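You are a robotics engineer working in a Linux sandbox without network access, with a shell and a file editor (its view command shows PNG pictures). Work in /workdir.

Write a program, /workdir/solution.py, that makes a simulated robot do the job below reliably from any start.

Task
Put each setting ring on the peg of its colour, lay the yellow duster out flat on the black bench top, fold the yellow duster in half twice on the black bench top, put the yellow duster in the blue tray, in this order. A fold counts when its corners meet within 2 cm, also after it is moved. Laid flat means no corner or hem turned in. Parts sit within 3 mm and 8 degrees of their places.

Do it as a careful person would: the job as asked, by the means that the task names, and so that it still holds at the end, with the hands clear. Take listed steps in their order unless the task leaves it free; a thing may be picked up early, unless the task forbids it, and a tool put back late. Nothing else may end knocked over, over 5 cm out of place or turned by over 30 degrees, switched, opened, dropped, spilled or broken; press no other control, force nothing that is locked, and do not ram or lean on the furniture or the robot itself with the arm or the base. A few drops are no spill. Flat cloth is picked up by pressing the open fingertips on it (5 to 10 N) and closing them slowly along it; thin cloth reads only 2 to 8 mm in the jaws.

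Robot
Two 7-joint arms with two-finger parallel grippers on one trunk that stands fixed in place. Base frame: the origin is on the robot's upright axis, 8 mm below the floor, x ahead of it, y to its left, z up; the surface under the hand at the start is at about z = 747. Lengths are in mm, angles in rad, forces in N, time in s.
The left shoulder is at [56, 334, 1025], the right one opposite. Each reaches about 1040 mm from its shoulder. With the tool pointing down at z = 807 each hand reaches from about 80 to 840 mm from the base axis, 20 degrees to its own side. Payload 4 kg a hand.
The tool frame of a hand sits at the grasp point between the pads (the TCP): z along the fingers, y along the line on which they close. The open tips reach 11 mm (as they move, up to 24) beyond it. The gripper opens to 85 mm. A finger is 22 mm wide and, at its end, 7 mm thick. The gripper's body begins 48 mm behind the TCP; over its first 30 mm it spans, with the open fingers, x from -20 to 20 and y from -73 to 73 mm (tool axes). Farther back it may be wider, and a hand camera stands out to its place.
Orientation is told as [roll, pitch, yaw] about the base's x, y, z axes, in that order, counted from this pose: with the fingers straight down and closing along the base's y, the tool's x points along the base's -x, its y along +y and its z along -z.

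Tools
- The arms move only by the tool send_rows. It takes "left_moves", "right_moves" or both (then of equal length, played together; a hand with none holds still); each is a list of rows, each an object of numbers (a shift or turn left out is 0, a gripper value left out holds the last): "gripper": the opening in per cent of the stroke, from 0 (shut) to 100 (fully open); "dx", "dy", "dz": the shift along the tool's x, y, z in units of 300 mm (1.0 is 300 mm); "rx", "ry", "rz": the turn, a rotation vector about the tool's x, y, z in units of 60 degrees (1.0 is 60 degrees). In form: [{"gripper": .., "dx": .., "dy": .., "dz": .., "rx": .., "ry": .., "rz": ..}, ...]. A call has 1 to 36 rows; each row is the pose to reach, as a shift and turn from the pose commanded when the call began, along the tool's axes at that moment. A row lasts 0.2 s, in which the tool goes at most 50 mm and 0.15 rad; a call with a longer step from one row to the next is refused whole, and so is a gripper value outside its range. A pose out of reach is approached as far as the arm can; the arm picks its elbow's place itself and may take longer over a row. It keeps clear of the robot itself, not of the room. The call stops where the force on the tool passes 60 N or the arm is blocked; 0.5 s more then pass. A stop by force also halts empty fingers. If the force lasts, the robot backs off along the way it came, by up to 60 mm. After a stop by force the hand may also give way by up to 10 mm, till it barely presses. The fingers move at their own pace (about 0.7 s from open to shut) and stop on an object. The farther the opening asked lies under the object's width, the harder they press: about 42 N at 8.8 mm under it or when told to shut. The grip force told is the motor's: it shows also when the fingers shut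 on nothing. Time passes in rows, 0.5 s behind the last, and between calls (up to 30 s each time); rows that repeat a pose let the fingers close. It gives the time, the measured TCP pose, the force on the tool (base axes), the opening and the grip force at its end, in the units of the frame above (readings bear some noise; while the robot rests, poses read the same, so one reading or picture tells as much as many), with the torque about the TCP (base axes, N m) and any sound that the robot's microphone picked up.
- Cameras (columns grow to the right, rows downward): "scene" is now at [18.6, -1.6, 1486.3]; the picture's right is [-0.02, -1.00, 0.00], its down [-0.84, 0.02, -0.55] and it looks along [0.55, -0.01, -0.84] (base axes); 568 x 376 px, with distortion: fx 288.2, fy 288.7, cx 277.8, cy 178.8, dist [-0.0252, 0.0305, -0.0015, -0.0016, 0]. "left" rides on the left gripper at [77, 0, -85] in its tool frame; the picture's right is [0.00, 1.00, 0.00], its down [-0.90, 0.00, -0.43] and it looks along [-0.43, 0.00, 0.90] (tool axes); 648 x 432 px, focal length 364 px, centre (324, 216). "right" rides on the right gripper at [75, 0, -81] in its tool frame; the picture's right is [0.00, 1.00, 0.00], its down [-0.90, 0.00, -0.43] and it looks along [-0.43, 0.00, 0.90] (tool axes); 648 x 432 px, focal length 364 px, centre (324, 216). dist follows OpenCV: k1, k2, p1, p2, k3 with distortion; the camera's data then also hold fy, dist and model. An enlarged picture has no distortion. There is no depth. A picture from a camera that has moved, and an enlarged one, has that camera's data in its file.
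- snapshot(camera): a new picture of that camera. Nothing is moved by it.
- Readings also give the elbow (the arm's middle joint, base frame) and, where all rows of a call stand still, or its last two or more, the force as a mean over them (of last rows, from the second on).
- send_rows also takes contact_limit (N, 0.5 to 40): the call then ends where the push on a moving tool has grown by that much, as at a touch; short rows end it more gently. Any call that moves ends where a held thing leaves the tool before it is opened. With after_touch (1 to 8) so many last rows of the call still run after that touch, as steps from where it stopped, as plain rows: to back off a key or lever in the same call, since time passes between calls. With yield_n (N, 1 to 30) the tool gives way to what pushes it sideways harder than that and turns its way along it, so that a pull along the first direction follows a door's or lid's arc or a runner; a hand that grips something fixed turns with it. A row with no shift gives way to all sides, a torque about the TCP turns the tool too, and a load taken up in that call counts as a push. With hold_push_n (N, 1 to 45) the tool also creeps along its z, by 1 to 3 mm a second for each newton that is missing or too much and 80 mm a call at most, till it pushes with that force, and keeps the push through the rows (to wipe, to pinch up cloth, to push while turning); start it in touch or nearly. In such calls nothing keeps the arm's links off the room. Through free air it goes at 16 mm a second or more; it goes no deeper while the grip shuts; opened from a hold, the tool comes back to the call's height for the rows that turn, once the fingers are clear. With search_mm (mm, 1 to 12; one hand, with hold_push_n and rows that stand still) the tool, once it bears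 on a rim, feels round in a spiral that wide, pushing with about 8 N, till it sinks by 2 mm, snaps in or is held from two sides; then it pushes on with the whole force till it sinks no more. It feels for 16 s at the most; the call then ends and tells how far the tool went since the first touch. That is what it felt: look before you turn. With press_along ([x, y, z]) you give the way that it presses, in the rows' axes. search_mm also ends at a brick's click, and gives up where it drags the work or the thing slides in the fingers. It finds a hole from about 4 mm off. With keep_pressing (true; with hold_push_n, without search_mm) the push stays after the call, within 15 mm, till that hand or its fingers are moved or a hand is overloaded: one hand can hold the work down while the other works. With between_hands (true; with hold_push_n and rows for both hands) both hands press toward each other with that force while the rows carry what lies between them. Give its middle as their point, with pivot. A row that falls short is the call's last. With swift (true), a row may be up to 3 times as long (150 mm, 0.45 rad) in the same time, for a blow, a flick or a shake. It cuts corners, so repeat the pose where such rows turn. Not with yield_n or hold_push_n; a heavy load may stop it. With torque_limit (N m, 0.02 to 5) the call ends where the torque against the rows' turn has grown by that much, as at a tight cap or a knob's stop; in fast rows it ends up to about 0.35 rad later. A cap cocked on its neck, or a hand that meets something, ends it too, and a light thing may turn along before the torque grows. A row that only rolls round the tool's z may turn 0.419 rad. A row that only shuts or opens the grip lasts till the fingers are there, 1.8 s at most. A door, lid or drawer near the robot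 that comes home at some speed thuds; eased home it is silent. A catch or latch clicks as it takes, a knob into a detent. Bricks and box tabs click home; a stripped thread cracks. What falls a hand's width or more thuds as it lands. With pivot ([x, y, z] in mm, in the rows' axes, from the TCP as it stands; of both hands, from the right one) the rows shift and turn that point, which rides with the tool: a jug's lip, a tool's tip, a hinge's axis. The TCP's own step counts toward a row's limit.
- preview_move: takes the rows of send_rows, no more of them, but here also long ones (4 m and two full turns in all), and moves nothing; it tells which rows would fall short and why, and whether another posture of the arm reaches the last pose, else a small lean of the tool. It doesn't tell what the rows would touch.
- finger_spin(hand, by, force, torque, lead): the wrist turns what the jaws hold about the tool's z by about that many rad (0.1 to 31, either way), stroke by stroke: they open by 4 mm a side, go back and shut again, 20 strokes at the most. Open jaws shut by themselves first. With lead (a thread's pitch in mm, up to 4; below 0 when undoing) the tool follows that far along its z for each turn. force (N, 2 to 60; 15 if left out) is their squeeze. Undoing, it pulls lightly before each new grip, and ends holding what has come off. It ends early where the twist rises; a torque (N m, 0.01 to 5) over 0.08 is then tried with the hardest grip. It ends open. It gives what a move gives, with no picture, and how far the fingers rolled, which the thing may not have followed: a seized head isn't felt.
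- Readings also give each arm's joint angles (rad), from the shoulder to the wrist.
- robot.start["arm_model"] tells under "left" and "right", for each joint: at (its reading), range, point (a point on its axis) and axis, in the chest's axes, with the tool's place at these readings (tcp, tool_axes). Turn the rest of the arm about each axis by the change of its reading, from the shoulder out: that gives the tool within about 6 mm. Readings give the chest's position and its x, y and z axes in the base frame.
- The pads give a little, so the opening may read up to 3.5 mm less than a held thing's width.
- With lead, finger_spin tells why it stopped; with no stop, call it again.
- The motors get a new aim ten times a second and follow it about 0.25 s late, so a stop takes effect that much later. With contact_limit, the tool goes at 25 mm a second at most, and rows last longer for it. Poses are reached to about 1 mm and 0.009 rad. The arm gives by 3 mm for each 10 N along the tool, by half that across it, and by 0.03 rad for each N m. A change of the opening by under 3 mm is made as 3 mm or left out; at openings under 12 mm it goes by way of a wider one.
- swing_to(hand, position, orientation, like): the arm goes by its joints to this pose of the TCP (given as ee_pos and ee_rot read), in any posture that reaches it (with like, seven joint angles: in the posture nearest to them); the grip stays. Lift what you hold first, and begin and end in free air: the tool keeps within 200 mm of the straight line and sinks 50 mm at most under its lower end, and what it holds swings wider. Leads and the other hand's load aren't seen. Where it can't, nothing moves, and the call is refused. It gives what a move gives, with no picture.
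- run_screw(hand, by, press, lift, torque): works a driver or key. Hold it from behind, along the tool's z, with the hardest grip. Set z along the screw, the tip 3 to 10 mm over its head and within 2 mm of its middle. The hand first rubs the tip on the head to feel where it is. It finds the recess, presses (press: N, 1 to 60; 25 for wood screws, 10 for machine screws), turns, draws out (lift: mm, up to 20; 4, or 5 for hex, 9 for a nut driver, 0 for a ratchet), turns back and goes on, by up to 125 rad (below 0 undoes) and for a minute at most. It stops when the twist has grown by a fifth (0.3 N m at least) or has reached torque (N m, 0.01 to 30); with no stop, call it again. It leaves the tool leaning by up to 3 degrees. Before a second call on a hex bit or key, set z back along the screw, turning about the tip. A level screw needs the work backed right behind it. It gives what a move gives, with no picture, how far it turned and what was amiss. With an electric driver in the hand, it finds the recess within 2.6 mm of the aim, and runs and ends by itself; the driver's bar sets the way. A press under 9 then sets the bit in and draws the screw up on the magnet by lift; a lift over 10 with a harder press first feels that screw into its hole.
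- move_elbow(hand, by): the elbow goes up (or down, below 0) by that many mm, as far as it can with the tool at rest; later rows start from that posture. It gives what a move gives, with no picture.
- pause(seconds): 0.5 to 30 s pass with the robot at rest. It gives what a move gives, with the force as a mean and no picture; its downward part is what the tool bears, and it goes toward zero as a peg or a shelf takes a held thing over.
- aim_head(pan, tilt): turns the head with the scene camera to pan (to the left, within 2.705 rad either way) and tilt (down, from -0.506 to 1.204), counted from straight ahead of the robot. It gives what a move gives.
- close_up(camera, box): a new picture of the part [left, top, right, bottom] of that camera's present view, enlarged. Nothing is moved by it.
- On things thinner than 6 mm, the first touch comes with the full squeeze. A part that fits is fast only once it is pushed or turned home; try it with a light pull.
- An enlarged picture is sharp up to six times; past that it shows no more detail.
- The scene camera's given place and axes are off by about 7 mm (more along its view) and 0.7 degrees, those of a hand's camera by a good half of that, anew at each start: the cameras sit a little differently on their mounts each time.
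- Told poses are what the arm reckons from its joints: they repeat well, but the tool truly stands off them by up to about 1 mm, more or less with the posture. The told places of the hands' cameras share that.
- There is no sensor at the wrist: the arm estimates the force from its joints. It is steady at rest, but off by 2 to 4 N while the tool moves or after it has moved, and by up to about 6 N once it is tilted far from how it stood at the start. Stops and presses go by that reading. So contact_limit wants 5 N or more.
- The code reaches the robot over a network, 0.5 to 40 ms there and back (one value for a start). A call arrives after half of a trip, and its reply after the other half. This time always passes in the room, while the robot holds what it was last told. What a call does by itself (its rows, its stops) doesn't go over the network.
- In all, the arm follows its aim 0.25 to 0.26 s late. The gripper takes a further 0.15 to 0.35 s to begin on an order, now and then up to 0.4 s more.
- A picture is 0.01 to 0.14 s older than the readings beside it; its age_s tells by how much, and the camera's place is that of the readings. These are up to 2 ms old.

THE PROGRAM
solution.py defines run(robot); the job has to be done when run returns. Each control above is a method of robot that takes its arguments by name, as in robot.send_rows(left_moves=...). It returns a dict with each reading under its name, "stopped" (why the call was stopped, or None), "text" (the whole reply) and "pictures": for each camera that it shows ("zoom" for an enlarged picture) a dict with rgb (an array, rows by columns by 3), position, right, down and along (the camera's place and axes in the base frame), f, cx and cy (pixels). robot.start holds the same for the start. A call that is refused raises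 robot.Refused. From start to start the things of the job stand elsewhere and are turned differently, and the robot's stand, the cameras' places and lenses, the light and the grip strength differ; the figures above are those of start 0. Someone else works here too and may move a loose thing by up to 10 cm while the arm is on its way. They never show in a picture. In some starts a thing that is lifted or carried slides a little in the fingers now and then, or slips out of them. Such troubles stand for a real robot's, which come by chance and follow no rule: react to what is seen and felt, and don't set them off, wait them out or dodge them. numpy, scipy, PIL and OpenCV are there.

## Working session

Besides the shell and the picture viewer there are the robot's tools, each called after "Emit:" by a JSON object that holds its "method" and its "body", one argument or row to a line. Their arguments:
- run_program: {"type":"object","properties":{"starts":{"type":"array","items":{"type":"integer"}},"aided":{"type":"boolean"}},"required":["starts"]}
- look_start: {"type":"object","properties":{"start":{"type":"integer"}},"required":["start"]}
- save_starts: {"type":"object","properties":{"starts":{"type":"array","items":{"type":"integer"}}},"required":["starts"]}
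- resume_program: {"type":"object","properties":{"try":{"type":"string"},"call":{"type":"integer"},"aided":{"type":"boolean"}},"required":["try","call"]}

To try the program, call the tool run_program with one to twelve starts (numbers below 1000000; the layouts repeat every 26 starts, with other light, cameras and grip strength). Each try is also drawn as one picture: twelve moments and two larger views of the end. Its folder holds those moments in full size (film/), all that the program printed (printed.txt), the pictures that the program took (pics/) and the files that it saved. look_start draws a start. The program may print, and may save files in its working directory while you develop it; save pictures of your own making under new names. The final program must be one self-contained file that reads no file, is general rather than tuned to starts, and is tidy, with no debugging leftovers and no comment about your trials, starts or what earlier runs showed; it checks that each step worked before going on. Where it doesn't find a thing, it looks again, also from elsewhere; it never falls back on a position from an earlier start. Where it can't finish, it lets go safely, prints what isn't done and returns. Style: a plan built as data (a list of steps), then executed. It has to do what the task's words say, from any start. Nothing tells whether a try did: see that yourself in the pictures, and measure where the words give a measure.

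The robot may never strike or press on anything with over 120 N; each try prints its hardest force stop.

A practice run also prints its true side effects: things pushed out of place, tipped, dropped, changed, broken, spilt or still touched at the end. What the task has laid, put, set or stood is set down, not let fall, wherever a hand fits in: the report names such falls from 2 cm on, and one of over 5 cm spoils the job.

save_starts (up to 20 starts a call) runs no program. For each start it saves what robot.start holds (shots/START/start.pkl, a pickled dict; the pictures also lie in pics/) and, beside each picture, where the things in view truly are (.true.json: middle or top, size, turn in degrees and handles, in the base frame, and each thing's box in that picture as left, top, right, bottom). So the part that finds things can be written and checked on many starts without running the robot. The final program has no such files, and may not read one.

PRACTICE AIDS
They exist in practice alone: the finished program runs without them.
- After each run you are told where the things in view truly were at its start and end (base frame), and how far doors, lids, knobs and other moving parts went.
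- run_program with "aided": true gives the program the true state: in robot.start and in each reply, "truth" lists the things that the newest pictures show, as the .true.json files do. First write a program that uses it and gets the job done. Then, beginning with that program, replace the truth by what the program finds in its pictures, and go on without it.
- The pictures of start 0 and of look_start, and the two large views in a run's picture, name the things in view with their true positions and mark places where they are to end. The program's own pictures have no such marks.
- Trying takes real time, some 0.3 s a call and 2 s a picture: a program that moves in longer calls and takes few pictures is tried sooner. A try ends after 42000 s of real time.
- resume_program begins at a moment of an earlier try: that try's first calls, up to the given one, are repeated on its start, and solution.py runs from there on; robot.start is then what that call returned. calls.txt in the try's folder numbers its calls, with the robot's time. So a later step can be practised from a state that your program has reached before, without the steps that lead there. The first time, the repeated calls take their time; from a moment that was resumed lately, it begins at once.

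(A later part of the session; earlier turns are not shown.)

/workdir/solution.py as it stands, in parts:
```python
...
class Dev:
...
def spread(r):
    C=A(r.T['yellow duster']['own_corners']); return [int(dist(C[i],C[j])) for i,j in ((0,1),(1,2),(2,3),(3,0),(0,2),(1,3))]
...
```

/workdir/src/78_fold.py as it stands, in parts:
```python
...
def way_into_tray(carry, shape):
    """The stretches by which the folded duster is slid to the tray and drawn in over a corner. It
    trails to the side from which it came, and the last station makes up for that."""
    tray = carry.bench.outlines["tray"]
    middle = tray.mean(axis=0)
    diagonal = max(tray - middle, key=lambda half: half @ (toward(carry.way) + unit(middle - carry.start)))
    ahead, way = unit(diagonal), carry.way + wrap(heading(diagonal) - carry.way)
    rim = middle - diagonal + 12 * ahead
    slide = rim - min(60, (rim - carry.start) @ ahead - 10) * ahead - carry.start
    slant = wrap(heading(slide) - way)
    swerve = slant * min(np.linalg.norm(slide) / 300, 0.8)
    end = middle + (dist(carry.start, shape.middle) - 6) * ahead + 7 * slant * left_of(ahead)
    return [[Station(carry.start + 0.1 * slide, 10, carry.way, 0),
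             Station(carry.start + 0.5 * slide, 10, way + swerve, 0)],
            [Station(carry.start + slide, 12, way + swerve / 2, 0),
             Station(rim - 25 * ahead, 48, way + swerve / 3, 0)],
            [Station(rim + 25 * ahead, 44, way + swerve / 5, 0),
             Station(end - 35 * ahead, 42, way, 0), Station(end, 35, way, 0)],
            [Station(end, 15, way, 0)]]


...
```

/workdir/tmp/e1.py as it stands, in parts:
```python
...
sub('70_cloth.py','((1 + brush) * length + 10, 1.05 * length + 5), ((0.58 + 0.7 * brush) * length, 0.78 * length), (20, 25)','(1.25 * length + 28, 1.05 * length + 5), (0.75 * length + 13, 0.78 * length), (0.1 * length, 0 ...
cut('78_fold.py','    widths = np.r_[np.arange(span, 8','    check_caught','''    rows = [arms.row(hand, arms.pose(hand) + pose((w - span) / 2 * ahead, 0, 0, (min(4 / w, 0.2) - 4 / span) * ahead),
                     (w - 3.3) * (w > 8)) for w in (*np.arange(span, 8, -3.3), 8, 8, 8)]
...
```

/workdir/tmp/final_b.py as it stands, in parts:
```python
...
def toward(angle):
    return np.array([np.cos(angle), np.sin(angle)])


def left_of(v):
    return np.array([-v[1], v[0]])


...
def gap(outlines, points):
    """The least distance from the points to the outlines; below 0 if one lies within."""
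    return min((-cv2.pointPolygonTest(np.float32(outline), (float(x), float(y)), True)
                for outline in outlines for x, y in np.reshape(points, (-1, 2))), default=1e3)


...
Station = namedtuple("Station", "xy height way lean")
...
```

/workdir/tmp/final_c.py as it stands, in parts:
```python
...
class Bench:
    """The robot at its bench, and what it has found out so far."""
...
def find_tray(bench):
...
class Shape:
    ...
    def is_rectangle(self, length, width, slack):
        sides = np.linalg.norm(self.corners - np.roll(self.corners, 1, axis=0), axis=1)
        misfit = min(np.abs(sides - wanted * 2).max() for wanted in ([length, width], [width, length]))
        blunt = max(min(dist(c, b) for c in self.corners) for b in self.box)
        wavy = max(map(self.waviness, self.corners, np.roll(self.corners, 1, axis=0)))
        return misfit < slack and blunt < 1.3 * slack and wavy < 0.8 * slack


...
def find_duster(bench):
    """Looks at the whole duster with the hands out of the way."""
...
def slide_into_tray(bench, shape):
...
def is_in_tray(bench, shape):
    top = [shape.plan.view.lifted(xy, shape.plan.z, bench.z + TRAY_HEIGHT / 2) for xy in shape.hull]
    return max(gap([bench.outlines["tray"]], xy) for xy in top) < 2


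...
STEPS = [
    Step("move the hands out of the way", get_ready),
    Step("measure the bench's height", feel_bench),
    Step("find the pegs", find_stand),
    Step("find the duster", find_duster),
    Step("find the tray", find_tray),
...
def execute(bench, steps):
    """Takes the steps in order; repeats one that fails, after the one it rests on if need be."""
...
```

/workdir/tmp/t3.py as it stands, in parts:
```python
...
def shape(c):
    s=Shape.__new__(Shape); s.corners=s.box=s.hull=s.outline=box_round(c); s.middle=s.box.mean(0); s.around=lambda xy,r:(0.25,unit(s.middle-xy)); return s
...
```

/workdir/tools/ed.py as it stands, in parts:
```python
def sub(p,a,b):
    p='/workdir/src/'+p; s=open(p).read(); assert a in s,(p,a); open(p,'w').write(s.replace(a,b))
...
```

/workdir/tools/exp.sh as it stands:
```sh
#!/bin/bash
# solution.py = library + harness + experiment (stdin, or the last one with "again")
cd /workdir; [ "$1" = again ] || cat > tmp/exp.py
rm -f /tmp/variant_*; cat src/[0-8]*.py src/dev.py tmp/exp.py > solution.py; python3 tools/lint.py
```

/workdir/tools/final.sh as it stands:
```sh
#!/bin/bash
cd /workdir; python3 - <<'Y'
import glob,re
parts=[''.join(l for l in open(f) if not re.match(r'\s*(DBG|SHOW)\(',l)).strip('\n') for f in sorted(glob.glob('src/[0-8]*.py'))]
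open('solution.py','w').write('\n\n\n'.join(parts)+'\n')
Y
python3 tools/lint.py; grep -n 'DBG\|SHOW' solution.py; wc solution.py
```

Emit:
{"method": "run_program", "body": {
  "starts": [277,303,329,355,381,407,433,459,485],
  "aided": true
}}

```text
start 277: the program crashed; ended at 567 s after 241 calls; force stops 0; side effects: none; picture: runs/177_start277/film.png
truly, at the start (base frame, mm): wooden peg stand middle [603.0, 454.0, 763.0], turned -84.0 degrees; white-banded setting ring middle [399.0, 544.0, 751.0], turned -117.0 degrees; blue-banded setting ring middle [479.0, 415.0, 751.0], turned -31.0 degrees; green-banded setting ring middle [423.0, 379.0, 751.0], turned 156.0 degrees; red-banded setting ring middle [781.0, 430.0, 751.0], turned -116.0 degrees; yellow duster middle [764.0, 73.0, 764.0], its own corners [[668.0, 103.0, 749.0], [676.0, -31.0, 745.0], [863.0, 75.0, 745.0], [766.0, 199.0, 745.0]], 28% lying open; black bench top top [621.0, 100.0, 744.0], turned -87.0 degrees; tray top [578.0, -298.0, 748.0], turned -57.0 degrees; orange rubber stop middle [470.0, 817.0, 753.0], turned -87.0 degrees; brass thumb nut middle [535.0, 821.0, 752.0], turned -87.0 degrees; brass thumb nut middle [600.0, 825.0, 752.0], turned -87.0 degrees; black clamp bar middle [562.0, 888.0, 749.0], turned -88.0 degrees; grooved saddle middle [558.0, 948.0, 756.0], turned -85.0 degrees; blue tray middle [578.0, -298.0, 757.0], turned -57.0 degrees
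truly, at the end (base frame, mm): wooden peg stand middle [603.0, 454.0, 763.0], turned -84.0 degrees; white-banded setting ring middle [399.0, 544.0, 751.0], turned -117.0 degrees; blue-banded setting ring middle [479.0, 415.0, 751.0], turned -31.0 degrees; green-banded setting ring middle [423.0, 379.0, 751.0], turned 156.0 degrees; red-banded setting ring middle [781.0, 430.0, 751.0], turned -116.0 degrees; yellow duster middle [466.0, 55.0, 750.0], its own corners [[276.0, 141.0, 745.0], [406.0, 51.0, 745.0], [529.0, 103.0, 759.0], [538.0, 184.0, 747.0]], 48% lying open; black bench top top [621.0, 100.0, 744.0], turned -87.0 degrees; tray top [578.0, -298.0, 748.0], turned -57.0 degrees; blue tray middle [578.0, -298.0, 757.0], turned -57.0 degrees
# 152 Could not fold the duster in half again this time: the corners of the second fold do not meet
# 188 Could not lay the duster out flat this time: the duster slipped out of the fingers
dev guard

start 303: the program crashed; ended at 544 s after 241 calls; force stops 0; side effects: gc cloth is still touched; picture: runs/177_start303/film.png
truly, at the start (base frame, mm): wooden peg stand middle [603.0, 454.0, 759.0], turned -84.0 degrees; white-banded setting ring middle [399.0, 544.0, 747.0], turned -117.0 degrees; blue-banded setting ring middle [479.0, 416.0, 747.0], turned -31.0 degrees; green-banded setting ring middle [423.0, 379.0, 747.0], turned 156.0 degrees; red-banded setting ring middle [781.0, 431.0, 747.0], turned -116.0 degrees; yellow duster middle [764.0, 73.0, 759.0], its own corners [[668.0, 103.0, 745.0], [676.0, -31.0, 741.0], [863.0, 75.0, 741.0], [766.0, 199.0, 741.0]], 28% lying open; black bench top top [621.0, 100.0, 740.0], turned -87.0 degrees; tray top [578.0, -297.0, 744.0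], turned -57.0 degrees; brass thumb nut middle [535.0, 821.0, 748.0], turned -87.0 degrees; brass thumb nut middle [600.0, 825.0, 748.0], turned -87.0 degrees
truly, at the end (base frame, mm): wooden peg stand middle [603.0, 454.0, 759.0], turned -84.0 degrees; white-banded setting ring middle [399.0, 544.0, 747.0], turned -117.0 degrees; blue-banded setting ring middle [479.0, 416.0, 747.0], turned -31.0 degrees; green-banded setting ring middle [423.0, 379.0, 747.0], turned 156.0 degrees; red-banded setting ring middle [781.0, 431.0, 747.0], turned -116.0 degrees; yellow duster middle [251.0, 32.0, 788.0], its own corners [[307.0, -21.0, 886.0], [175.0, -123.0, 657.0], [198.0, 196.0, 637.0], [285.0, 199.0, 871.0]], 33% lying open; black bench top top [621.0, 100.0, 740.0], turned -87.0 degrees; tray top [578.0, -297.0, 744.0], turned -57.0 degrees; blue tray middle [578.0, -297.0, 752.0], turned -57.0 degrees
# 115 Could not fold the duster in half this time: the corners of the first fold do not meet
# 149 Could not lay the duster out flat this time: the duster slipped out of the fingers
dev guard

start 329: the program crashed; ended at 473 s after 241 calls; force stops 0; side effects: none; picture: runs/177_start329/film.png
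truly, at the start (base frame, mm): wooden peg stand middle [603.0, 454.0, 758.0], turned -84.0 degrees; white-banded setting ring middle [399.0, 544.0, 746.0], turned -117.0 degrees; blue-banded setting ring middle [479.0, 416.0, 746.0], turned -31.0 degrees; green-banded setting ring middle [423.0, 379.0, 746.0], turned 156.0 degrees; red-banded setting ring middle [781.0, 431.0, 746.0], turned -116.0 degrees; yellow duster middle [764.0, 73.0, 758.0], its own corners [[668.0, 103.0, 744.0], [676.0, -31.0, 740.0], [863.0, 75.0, 740.0], [766.0, 199.0, 740.0]], 28% lying open; black bench top top [621.0, 100.0, 739.0], turned -87.0 degrees; tray top [578.0, -297.0, 743.0], turned -57.0 degrees; orange rubber stop middle [470.0, 817.0, 747.0], turned -87.0 degrees; brass thumb nut middle [535.0, 821.0, 747.0], turned -87.0 degrees; brass thumb nut middle [600.0, 825.0, 747.0], turned -87.0 degrees; black clamp bar middle [561.0, 888.0, 744.0], turned -88.0 degrees; blue tray middle [578.0, -297.0, 751.0], turned -57.0 degrees
truly, at the end (base frame, mm): wooden peg stand middle [603.0, 454.0, 758.0], turned -84.0 degrees; white-banded setting ring middle [399.0, 544.0, 746.0], turned -117.0 degrees; blue-banded setting ring middle [479.0, 416.0, 746.0], turned -31.0 degrees; green-banded setting ring middle [423.0, 379.0, 746.0], turned 156.0 degrees; red-banded setting ring middle [781.0, 431.0, 746.0], turned -116.0 degrees; yellow duster middle [412.0, 10.0, 743.0], its own corners [[326.0, 92.0, 755.0], [326.0, 88.0, 742.0], [310.0, 81.0, 740.0], [328.0, 89.0, 752.0]], 26% lying open; black bench top top [621.0, 100.0, 739.0], turned -87.0 degrees; tray top [578.0, -297.0, 743.0], turned -57.0 degrees; blue tray middle [578.0, -297.0, 751.0], turned -57.0 degrees
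# 239 Could not fold the duster in half again this time: the corners of the second fold do not meet
dev guard

start 355: the program crashed; ended at 360 s after 186 calls; force stops 0; side effects: none; picture: runs/177_start355/film.png
truly, at the start (base frame, mm): wooden peg stand middle [603.0, 454.0, 768.0], turned -84.0 degrees; white-banded setting ring middle [399.0, 544.0, 756.0], turned -117.0 degrees; blue-banded setting ring middle [479.0, 416.0, 756.0], turned -31.0 degrees; green-banded setting ring middle [423.0, 379.0, 756.0], turned 156.0 degrees; red-banded setting ring middle [781.0, 431.0, 756.0], turned -116.0 degrees; yellow duster middle [764.0, 73.0, 768.0], its own corners [[668.0, 103.0, 754.0], [676.0, -31.0, 750.0], [863.0, 75.0, 750.0], [766.0, 199.0, 750.0]], 28% lying open; black bench top top [621.0, 100.0, 749.0], turned -87.0 degrees; tray top [578.0, -297.0, 753.0], turned -57.0 degrees; orange rubber stop middle [470.0, 817.0, 758.0], turned -87.0 degrees; brass thumb nut middle [535.0, 821.0, 757.0], turned -87.0 degrees; brass thumb nut middle [600.0, 825.0, 757.0], turned -87.0 degrees; black clamp bar middle [561.0, 888.0, 754.0], turned -88.0 degrees
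truly, at the end (base frame, mm): wooden peg stand middle [603.0, 454.0, 768.0], turned -84.0 degrees; white-banded setting ring middle [399.0, 544.0, 756.0], turned -117.0 degrees; blue-banded setting ring middle [479.0, 416.0, 756.0], turned -31.0 degrees; green-banded setting ring middle [423.0, 379.0, 756.0], turned 156.0 degrees; red-banded setting ring middle [781.0, 431.0, 756.0], turned -116.0 degrees; yellow duster middle [587.0, -297.0, 759.0], its own corners [[481.0, -255.0, 780.0], [481.0, -269.0, 773.0], [479.0, -261.0, 776.0], [487.0, -253.0, 778.0]], 25% lying open; black bench top top [621.0, 100.0, 749.0], turned -87.0 degrees; tray top [591.0, -326.0, 753.0], turned -50.0 degrees; blue tray middle [591.0, -326.0, 762.0], turned -50.0 degrees
All steps are done.
[15, 8, 11, 6, 7, 17]
practice build

start 381: the program crashed; ended at 519 s after 241 calls; force stops 0; side effects: none; picture: runs/177_start381/film.png
truly, at the start (base frame, mm): wooden peg stand middle [603.0, 454.0, 753.0], turned -84.0 degrees; white-banded setting ring middle [399.0, 544.0, 741.0], turned -117.0 degrees; blue-banded setting ring middle [479.0, 416.0, 741.0], turned -31.0 degrees; green-banded setting ring middle [423.0, 379.0, 741.0], turned 156.0 degrees; red-banded setting ring middle [781.0, 431.0, 741.0], turned -116.0 degrees; yellow duster middle [764.0, 73.0, 753.0], its own corners [[668.0, 103.0, 739.0], [676.0, -31.0, 735.0], [863.0, 75.0, 735.0], [766.0, 199.0, 735.0]], 28% lying open; black bench top top [621.0, 100.0, 734.0], turned -87.0 degrees; tray top [578.0, -297.0, 738.0], turned -57.0 degrees; orange rubber stop middle [470.0, 817.0, 742.0], turned -87.0 degrees
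truly, at the end (base frame, mm): wooden peg stand middle [603.0, 454.0, 753.0], turned -84.0 degrees; white-banded setting ring middle [399.0, 544.0, 741.0], turned -117.0 degrees; blue-banded setting ring middle [479.0, 416.0, 741.0], turned -31.0 degrees; green-banded setting ring middle [423.0, 379.0, 741.0], turned 156.0 degrees; red-banded setting ring middle [781.0, 431.0, 741.0], turned -116.0 degrees; yellow duster middle [407.0, 80.0, 736.0], its own corners [[570.0, 259.0, 746.0], [573.0, 46.0, 737.0], [236.0, -42.0, 753.0], [224.0, 228.0, 735.0]], 83% lying open; black bench top top [621.0, 100.0, 734.0], turned -87.0 degrees; tray top [578.0, -297.0, 738.0], turned -57.0 degrees; blue tray middle [578.0, -297.0, 746.0], turned -57.0 degrees
# 153 Could not fold the duster in half again this time: the corners of the second fold do not meet
dev guard

start 407: the program crashed; ended at 510 s after 241 calls; force stops 0; side effects: gc cloth is still touched; picture: runs/177_start407/film.png
truly, at the start (base frame, mm): wooden peg stand middle [603.0, 454.0, 750.0], turned -84.0 degrees; white-banded setting ring middle [399.0, 544.0, 738.0], turned -117.0 degrees; blue-banded setting ring middle [479.0, 416.0, 738.0], turned -31.0 degrees; green-banded setting ring middle [423.0, 379.0, 738.0], turned 156.0 degrees; red-banded setting ring middle [781.0, 431.0, 738.0], turned -116.0 degrees; yellow duster middle [764.0, 73.0, 750.0], its own corners [[668.0, 103.0, 736.0], [676.0, -31.0, 732.0], [863.0, 75.0, 732.0], [766.0, 199.0, 732.0]], 28% lying open; black bench top top [621.0, 100.0, 731.0], turned -87.0 degrees; tray top [578.0, -297.0, 735.0], turned -57.0 degrees; orange rubber stop middle [470.0, 817.0, 739.0], turned -87.0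 degrees; brass thumb nut middle [535.0, 821.0, 739.0], turned -87.0 degrees; brass thumb nut middle [600.0, 825.0, 739.0], turned -87.0 degrees
truly, at the end (base frame, mm): wooden peg stand middle [603.0, 454.0, 750.0], turned -84.0 degrees; white-banded setting ring middle [399.0, 544.0, 738.0], turned -117.0 degrees; blue-banded setting ring middle [479.0, 416.0, 738.0], turned -31.0 degrees; green-banded setting ring middle [423.0, 379.0, 738.0], turned 156.0 degrees; red-banded setting ring middle [781.0, 431.0, 738.0], turned -116.0 degrees; yellow duster middle [454.0, 74.0, 733.0], its own corners [[280.0, 247.0, 732.0], [293.0, -104.0, 734.0], [559.0, -100.0, 736.0], [546.0, 251.0, 734.0]], 86% lying open; black bench top top [621.0, 100.0, 731.0], turned -87.0 degrees; blue tray middle [578.0, -297.0, 743.0], turned -57.0 degrees
# 181 Could not fold the duster in half again this time: the corners of the second fold do not meet
# 195 Could not lay the duster out flat this time: the duster slipped out of the fingers
dev guard

start 433: the program crashed; ended at 510 s after 241 calls; force stops 0; side effects: gc cloth is still touched; picture: runs/177_start433/film.png
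truly, at the start (base frame, mm): wooden peg stand middle [603.0, 454.0, 752.0], turned -84.0 degrees; white-banded setting ring middle [399.0, 544.0, 740.0], turned -117.0 degrees; blue-banded setting ring middle [479.0, 416.0, 740.0], turned -31.0 degrees; green-banded setting ring middle [423.0, 379.0, 740.0], turned 156.0 degrees; red-banded setting ring middle [781.0, 431.0, 740.0], turned -116.0 degrees; yellow duster middle [764.0, 73.0, 752.0], its own corners [[668.0, 103.0, 738.0], [676.0, -31.0, 734.0], [863.0, 75.0, 734.0], [766.0, 199.0, 734.0]], 28% lying open; black bench top top [621.0, 100.0, 733.0], turned -87.0 degrees; tray top [578.0, -297.0, 737.0], turned -57.0 degrees
truly, at the end (base frame, mm): wooden peg stand middle [603.0, 454.0, 752.0], turned -84.0 degrees; blue-banded setting ring middle [479.0, 416.0, 740.0], turned -31.0 degrees; green-banded setting ring middle [423.0, 379.0, 740.0], turned 156.0 degrees; red-banded setting ring middle [781.0, 431.0, 740.0], turned -116.0 degrees; yellow duster middle [482.0, 21.0, 743.0], its own corners [[357.0, 110.0, 740.0], [376.0, 97.0, 747.0], [550.0, 64.0, 740.0], [565.0, 75.0, 740.0]], 26% lying open; tray top [588.0, -331.0, 737.0], turned -48.0 degrees; blue tray middle [588.0, -331.0, 746.0], turned -48.0 degrees
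# 181 Could not put the duster in the tray this time: the tray is no longer where it was seen
# 195 Could not put the duster in the tray this time: the folds have come apart
# 232 Could not lay the duster out flat this time: the duster slipped out of the fingers
dev guard

start 459: the program crashed; ended at 485 s after 241 calls; force stops 0; side effects: gc cloth is still touched; picture: runs/177_start459/film.png
truly, at the start (base frame, mm): wooden peg stand middle [603.0, 454.0, 765.0], turned -84.0 degrees; white-banded setting ring middle [399.0, 544.0, 753.0], turned -117.0 degrees; blue-banded setting ring middle [479.0, 416.0, 753.0], turned -31.0 degrees; green-banded setting ring middle [423.0, 379.0, 753.0], turned 156.0 degrees; red-banded setting ring middle [781.0, 431.0, 753.0], turned -116.0 degrees; yellow duster middle [764.0, 73.0, 766.0], its own corners [[668.0, 103.0, 751.0], [676.0, -31.0, 747.0], [863.0, 75.0, 747.0], [766.0, 199.0, 747.0]], 28% lying open; black bench top top [621.0, 100.0, 746.0], turned -87.0 degrees; tray top [578.0, -297.0, 750.0], turned -57.0 degrees; brass thumb nut middle [600.0, 825.0, 754.0], turned -87.0 degrees; blue tray middle [578.0, -297.0, 759.0], turned -57.0 degrees
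truly, at the end (base frame, mm): wooden peg stand middle [603.0, 454.0, 765.0], turned -84.0 degrees; white-banded setting ring middle [399.0, 544.0, 753.0], turned -117.0 degrees; blue-banded setting ring middle [479.0, 416.0, 753.0], turned -31.0 degrees; green-banded setting ring middle [423.0, 379.0, 753.0], turned 156.0 degrees; red-banded setting ring middle [781.0, 431.0, 753.0], turned -116.0 degrees; yellow duster middle [456.0, 56.0, 750.0], its own corners [[552.0, -110.0, 756.0], [541.0, 224.0, 749.0], [280.0, 222.0, 757.0], [309.0, -132.0, 747.0]], 80% lying open; black bench top top [621.0, 100.0, 746.0], turned -87.0 degrees; tray top [591.0, -335.0, 750.0], turned -48.0 degrees; blue tray middle [591.0, -335.0, 759.0], turned -48.0 degrees
# 180 Could not put the duster in the tray this time: the folds have come apart
dev guard

start 485: the program crashed; ended at 481 s after 241 calls; force stops 0; side effects: none; picture: runs/177_start485/film.png
truly, at the start (base frame, mm): wooden peg stand middle [603.0, 454.0, 761.0], turned -84.0 degrees; white-banded setting ring middle [399.0, 544.0, 749.0], turned -117.0 degrees; blue-banded setting ring middle [479.0, 416.0, 749.0], turned -31.0 degrees; green-banded setting ring middle [423.0, 379.0, 749.0], turned 156.0 degrees; red-banded setting ring middle [781.0, 431.0, 749.0], turned -116.0 degrees; yellow duster middle [764.0, 73.0, 761.0], its own corners [[668.0, 103.0, 747.0], [676.0, -31.0, 743.0], [863.0, 75.0, 743.0], [766.0, 199.0, 743.0]], 28% lying open; black bench top top [621.0, 100.0, 742.0], turned -87.0 degrees; tray top [578.0, -297.0, 746.0], turned -57.0 degrees
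truly, at the end (base frame, mm): wooden peg stand middle [603.0, 454.0, 761.0], turned -84.0 degrees; white-banded setting ring middle [399.0, 544.0, 749.0], turned -117.0 degrees; blue-banded setting ring middle [479.0, 416.0, 749.0], turned -31.0 degrees; green-banded setting ring middle [423.0, 379.0, 749.0], turned 156.0 degrees; red-banded setting ring middle [781.0, 431.0, 749.0], turned -116.0 degrees; yellow duster middle [413.0, 112.0, 743.0], its own corners [[581.0, 295.0, 745.0], [232.0, 278.0, 744.0], [249.0, -74.0, 748.0], [595.0, -52.0, 752.0]], 99% lying open; black bench top top [621.0, 100.0, 742.0], turned -87.0 degrees; blue tray middle [578.0, -297.0, 754.0], turned -57.0 degrees
# 148 Could not fold the duster in half this time: the corners of the first fold do not meet
dev guard
```

```bash
cd /workdir; export PYTHONPATH=$PYTHONPATH:tools:.; for s in 355 459; do echo == $s; sed -n '/STEP put the duster/,$p' runs/177_start$s/log.txt | grep -v 'snapshot\|close_up' | head -44 | cut -c1-170; done; ls runs/177_start459/ | tr '\n' ' '
```

```text
== 355
#154 STEP put the duster in the tray
>> 156 send_ 1 1s t319.0 | r [329.0, -400.0, 1029.0] y180 F[0.11, 0.64, 0.16] w0.0 e-332 j0.3
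>> 157 send_ 10 2s t321.7 | r [610.4, -295.8, 1112.3] y-177 F[0.1, 0.5, 0.5] w0.0 e-329 j-0.0
>> 159 send_ 10 2s t324.3 | r [330.3, -401.3, 1028.2] y-180 F[-0.2, 1.1, -0.6] w0.0 e-331 j0.3
#161 TRUE 0.27 [14, 7, 9, 7, 7, 14] [[308, 112, 755], [304, 98, 754], [305, 105, 754], [313, 109, 750]]
#161   gap 4.92 10.3
#161   meet 10.3
#161   rect [179.3 180.6 177.2 181.5] misfit 2.24 blunt 7.82 wavy 6.16 area 1.06
#161   in tray 363.47
#161   grips ('right', [485.7, -41.5], [140.2,  -0. ,   0. ]) inf
>> 162 send_ 13 3s t328.5 | r [485.2, -41.1, 822.5] y140 F[-1.2, 1.4, 0.5] w46.0 e-194 j-1.4
>> 163 send_ 10 6s t331.0 | r [486.0, -42.0, 775.5] y140 F[0.3, 0.3, 0.8] w46.0 e-181 j-1.4
#164   strayed 0.0
>> 165 send_ 3 4s t332.2 | r [486.7, -41.5, 771.7] y140 F[0.24, 0.56, 2.7] w46.4 e-179 j-1.4
>> 166 send_ 4 13s t334.6 | r [486.9, -41.9, 774.6] y140 F[-1.35, -0.41, 8.29] w18.0 e-181 j-1.4
>> 167 send_ 3 12s t336.3 | r [486.8, -41.7, 774.6] y140 F[-0.52, -0.59, 7.67] w9.6 e-181 j-1.4
#167   pinch [9.6]
#167   lean 0 350.86
#167   lean 0 256.45
#167   lean 0 143.04
#167   lean 0 166.14
#167   lean 0 160.54
#167   lean 0 107.91
#167   lean 0 98.71
#167   lean 0 98.71
#168   strayed 0.0
>> 169 send_ 8 18s t338.5 | r [466.3, -157.1, 780.3] y100 F[-0.3, 1.7, 1.3] w3.2 e-218 j-1.7
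#170   strayed 0.0
>> 171 send_ 10 22s t341.1 | r [387.0, -257.9, 821.8] y146 F[-0.2, 1.0, 0.0] w3.2 e-318 j-1.0
#172   strayed 0.0
>> 173 send_ 16 36s t344.9 | r [679.4, -331.5, 807.3] y168 F[-0.1, 1.1, 0.2] w3.2 e-380 j-0.4
#174   strayed 0.0
>> 175 send_ 1 9s t345.7 | r [680.2, -332.5, 788.1] y168 F[-0.1, -0.3, 0.7] w3.2 e-378 j-0.4
>> 176 send_ 1 13s t347.3 | r [680.0, -332.3, 788.0] y168 F[-0.05, -0.36, 0.47] w44.0 e-378 j-0.4
>> 177 send_ 4 6s t348.7 | r [678.7, -331.4, 888.7] y168 F[0.2, 1.3, 1.2] w44.0 e-379 j-0.3
>> 178 move_ 0 1s t350.0 | r [678.8, -331.1, 888.6] y168 F[-0.2, 1.3, 0.6] w44.0 e-346 j-0.2 right hand out of reach, approached as far as the arm can: row 1
>> 179 send_ 12 2s t353.0 | r [329.5, -399.5, 1029.8] y180 F[0.3, 0.8, 0.6] w44.0 e-329 j0.2
>> 181 send_ 1 1s t354.9 | r [329.6, -399.3, 1029.8] y-180 F[0.57, 0.96, 1.37] w0.0 e-330 j0.3
>> 182 send_ 10 2s t357.6 | r [623.2, -326.4, 1111.6] y-180 F[0.0, 0.5, 1.2] w0.0 e-347 j-0.0
>> 184 send_ 10 2s t360.2 | r [329.0, -400.1, 1030.6] y-180 F[-0.5, 0.3, 1.2] w0.0 e-329 j0.3
#186 TRUE 0.25 [15, 8, 11, 6, 7, 17] [[481, -255, 780], [481, -269, 773], [479, -261, 776], [487, -253, 778]]
#186   gap 6.32 5.0
#186   meet 6.32
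#186   rect [172.2 174.9 176.  167.8] misfit 11.7 blunt 27.12 wavy 17.49 area 1.04
== 459
#149 STEP put the duster in the tray
>> 151 send_ 1 1s t293.5 | r [329.9, -399.9, 1030.1] y-180 F[0.92, 1.19, -1.8] w0.0 e-337 j0.2
>> 152 send_ 10 2s t296.2 | r [610.4, -296.0, 1109.0] y-176 F[-2.4, 0.8, 0.2] w0.0 e-300 j0.1
>> 154 send_ 10 2s t298.8 | r [329.3, -399.8, 1030.2] y180 F[-1.0, 0.3, -0.5] w0.0 e-337 j0.2
#156 TRUE 0.25 [6, 5, 7, 10, 3, 7] [[316, 91, 752], [318, 85, 751], [319, 90, 751], [324, 86, 747]]
#156   gap 2.07 4.24
#156   meet 4.24
#156   rect [175.6 178.1 183.4 181.6] misfit 4.53 blunt 7.85 wavy 4.63 area 1.05
#156   in tray 343.87
#156   grips ('right', [495. , -62.3], [138.8,  -0. ,   0. ]) inf
>> 157 send_ 13 3s t303.0 | r [494.4, -63.0, 818.9] y139 F[-0.6, -0.2, -1.1] w45.9 e-170 j-1.2
>> 158 send_ 10 5s t305.5 | r [494.5, -63.0, 772.5] y139 F[0.0, 0.0, -1.0] w45.9 e-157 j-1.2
#159   strayed 0.0
>> 160 send_ 3 6s t306.6 | r [495.5, -62.2, 769.3] y139 F[-1.16, -0.14, 4.71] w46.5 e-156 j-1.2
>> 161 send_ 4 16s t309.0 | r [495.4, -63.0, 771.8] y139 F[-1.75, -0.24, 8.59] w18.0 e-158 j-1.2
>> 162 send_ 3 17s t311.1 | r [496.0, -62.5, 771.9] y139 F[-0.6, 0.09, 7.89] w2.7 e-156 j-1.2
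#162   pinch [2.7]
#162   lean 0 331.5
#162   lean 0 242.36
#162   lean 0 140.86
#162   lean 0 166.88
#162   lean 0 161.4
#162   lean 0 110.71
#162   lean 0 101.77
#162   lean 0 101.77
#163   strayed 0.0
>> 164 send_ 7 18s t313.3 | r [477.1, -168.9, 775.8] y105 F[-0.3, 0.9, -2.2] w2.7 e-193 j-1.4
#165   strayed 0.0
>> 166 send_ 11 23s t316.1 | r [388.3, -260.0, 819.0] y147 F[0.3, -1.1, -0.8] w2.7 e-290 j-0.7
#167   strayed 244.9
>> 168 send_ 16 28s t319.9 | r [676.3, -330.4, 803.3] y169 F[-0.8, 1.5, -0.3] w2.7 e-341 j-0.2
#169   strayed 1130.61
>> 170 send_ 1 6s t320.8 | r [675.6, -331.1, 786.4] y168 F[0.2, 0.2, -1.4] w2.7 e-341 j-0.2
>> 171 send_ 1 10s t322.1 | r [675.7, -331.0, 785.9] y168 F[0.34, 0.49, -1.18] w44.4 e-341 j-0.2
>> 172 send_ 4 5s t323.4 | r [675.2, -331.1, 885.9] y168 F[-1.3, 1.8, -1.9] w44.4 e-341 j-0.2
>> 173 send_ 12 2s t326.3 | r [330.2, -399.9, 1029.3] y180 F[-0.6, 1.0, -0.8] w44.4 e-330 j0.3
>> 175 send_ 1 1s t327.7 | r [330.5, -399.8, 1029.3] y180 F[-0.46, 1.0, -0.84] w0.0 e-330 j0.3
>> 176 send_ 10 2s t330.2 | r [625.9, -338.1, 1110.8] y179 F[-0.7, 0.4, -0.6] w0.0 e-351 j-0.0
>> 178 send_ 10 2s t332.8 | r [329.0, -401.3, 1029.5] y180 F[-0.2, -0.1, -1.3] w0.0 e-330 j0.3
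#180 TRUE 0.24 [3, 4, 8, 9, 2, 11] [[492, -248, 798], [491, -250, 796], [491, -246, 798], [492, -239, 794]]
#180   gap 12.07 48.83
#180   meet 48.83
#180   rect [129.  173.7 151.5 181.1] misfit 51.15 blunt 51.24 wavy 32.62 area 0.88
#180 SETBACK the folds have come apart
calls.txt film film.png log.txt pics printed.txt shapes.pkl solution.py state035.txt state112.txt state127.txt state149.txt state180.txt v028.png v037.png v049.png v054.png v065.png v071.png v086.png v098.png v112.png v114.png v127.png v129.png v141.png v149.png v156.png v180.png v182.png v195.png v199.png v202.png v207.png v219.png v222.png v227.png w047.png w063.png w080.png w193.png w217.png w239.png 
```

```bash
cd /workdir; export PYTHONPATH=$PYTHONPATH:tools:.; python3 - <<'E'
from ed import *
sub('78_fold.py','''    slide = rim - min(60, (rim - carry.start) @ ahead - 10) * ahead - carry.start
''','''    before, beside = [ahead, left_of(ahead)] @ (rim - carry.start)
    slide = rim - np.clip(before - 10, min(36, before + 0.4 * abs(beside) - 10), 60) * ahead - carry.start
''')
sub('78_fold.py','''    return [[Station(carry.start + 0.1 * slide, 10, carry.way, 0),
             Station(carry.start + 0.5 * slide, 10, way + swerve, 0)],
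            [Station(carry.start + slide, 12, way + swerve / 2, 0),
             Station(rim - 25 * ahead, 48, way + swerve / 3, 0)],
''','''
    def sliding(share, facing):
        nearby = carry.start + np.clip(share + np.linspace(-0.2, 0.2, 9), 0, 1)[:, None] * slide
        return Station(carry.start + share * slide, 11 if gap([tray], nearby) > 18 else 48, facing, 0)

    return [[sliding(0.1, carry.way), sliding(0.5, way + swerve)],
            [sliding(1, way + swerve / 2), Station(rim - 25 * ahead, 48, way + swerve / 3, 0)],
''')
E
tools/final.sh; awk 'length>110' solution.py; grep -n '^def gap' -A6 solution.py; cat > tools/clear.py <<'E'
import numpy as np, types, importlib.util, io, contextlib
with contextlib.redirect_stdout(io.StringIO()):
    from wall import L
def load(f):
    sp=importlib.util.spec_from_file_location('m',f); m=importlib.util.module_from_spec(sp); sp.loader.exec_module(m); return m
M=[load('tmp/final_b.py'),load('solution.py')]
for s in sorted(L):
    b,ba,t,ta=L[s]; out=[]
    for S in M:
        tray=np.array([np.array(t)+177*S.toward(np.radians(ta+45+90*k)) for k in range(4)]); hits=n=lifted=0
        for x in range(440,600,15):
            for y in range(-90,60,15):
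                st=np.array([x,y],float)
                if S.gap([tray],st)<50: continue
                c=types.SimpleNamespace(bench=types.SimpleNamespace(outlines={'tray':tray}),start=st,way=np.radians(-42))
                W=S.way_into_tray(c,types.SimpleNamespace(middle=st-107*S.toward(c.way)))
                K=np.array([[*st,0]]+[[*a.xy,a.height] for w in W[:2] for a in w])
                P=np.vstack([np.linspace(a,b,25) for a,b in zip(K,K[1:])]); P=P[P[:,2]<28]
                n+=1; hits+=S.gap([tray],P[:,:2])<12; lifted+=K[3,2]>20
        out.append(f'{hits}/{n} lifted {lifted}')
    if not out[0].startswith('0/') or not out[1].endswith(' 0'): print(s,out)
E
python3 tools/clear.py; grep -h 'meet\|TRUE' runs/177_start{277,329,381,407}/log.txt | grep -B1 meet | grep -v '^--' | cut -c1-130
```

```text
 2009 11277 94062 solution.py
107:def gap(outlines, points):
108-    """The least distance from the points to the outlines; below 0 if one lies within."""
109-    return min((-cv2.pointPolygonTest(np.float32(outline), (float(x), float(y)), True)
110-                for outline in outlines for x, y in np.reshape(points, (-1, 2))), default=1e3)
111-
112-
113-def circle(xy, radius):
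0 ['27/104 lifted 0', '0/104 lifted 8']
2 ['23/110 lifted 0', '0/110 lifted 2']
3 ['28/110 lifted 0', '0/110 lifted 4']
4 ['15/110 lifted 0', '0/110 lifted 0']
13 ['1/110 lifted 0', '0/110 lifted 0']
16 ['58/110 lifted 0', '0/110 lifted 6']
17 ['39/109 lifted 0', '0/109 lifted 2']
21 ['23/110 lifted 0', '0/110 lifted 0']
#130 TRUE 0.51 [2, 357, 4, 354, 357, 354] [[238, 78, 747], [238, 76, 745], [594, 112, 745], [591, 112, 748]]
#130   meet 6.98 3.61 5.0
#152 TRUE 0.27 [27, 14, 15, 6, 17, 24] [[312, 110, 748], [296, 88, 754], [297, 101, 747], [312, 104, 745]]
#152   meet 17.95 20.25
#152 SETBACK the corners of the second fold do not meet
#216 TRUE 0.52 [351, 5, 354, 5, 354, 352] [[254, 108, 754], [588, 216, 742], [592, 213, 742], [254, 105, 749]]
#216   meet 5.91 7.21 4.47
#239 TRUE 0.26 [13, 17, 23, 4, 24, 10] [[326, 92, 755], [326, 88, 742], [310, 81, 740], [328, 89, 752]]
#239   meet 18.95 26.42
#239 SETBACK the corners of the second fold do not meet
#131 TRUE 0.51 [3, 356, 2, 355, 356, 355] [[264, 147, 736], [264, 144, 735], [620, 141, 735], [619, 141, 737]]
#131   meet 5.41 4.24 4.24
#153 TRUE 0.26 [4, 20, 18, 11, 22, 7] [[356, 65, 737], [357, 61, 737], [342, 47, 739], [359, 54, 735]]
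#153   meet 19.04 25.61
#153 SETBACK the corners of the second fold do not meet
#159 TRUE 0.52 [16, 354, 31, 349, 342, 361] [[612, 143, 745], [624, 142, 734], [270, 157, 737], [263, 127, 732]]
#159   meet 13.44 7.81 5.0
#181 TRUE 0.27 [38, 38, 21, 16, 11, 33] [[339, 53, 732], [306, 34, 732], [334, 59, 740], [339, 38, 739]]
#181   meet 34.52 39.82
#181 SETBACK the corners of the second fold do not meet
```

```bash
cd /workdir; cp solution.py tmp/final_c.py; tools/exp.sh <<'X'
MOST=215
def corners_meet(*a): return True
def run(robot):
    r=Dev(robot,False); b=Bench(r)
    execute(b,[s for s in STEPS if 'ring on' not in s.aim and 'still on' not in s.aim and 'in the tray' not in s.aim])
    find_tray(b); shape=find_duster(b); print('before',spread(r),shape.middle)
    slide_into_tray(b,shape); find_tray(b); shape=find_duster(b)
    print('after',spread(r),is_in_tray(b,shape),shape.is_rectangle(b.duster_side/2,b.duster_side/2,28)); raise SystemExit('practice build')
X
```

```text
(no output)
```

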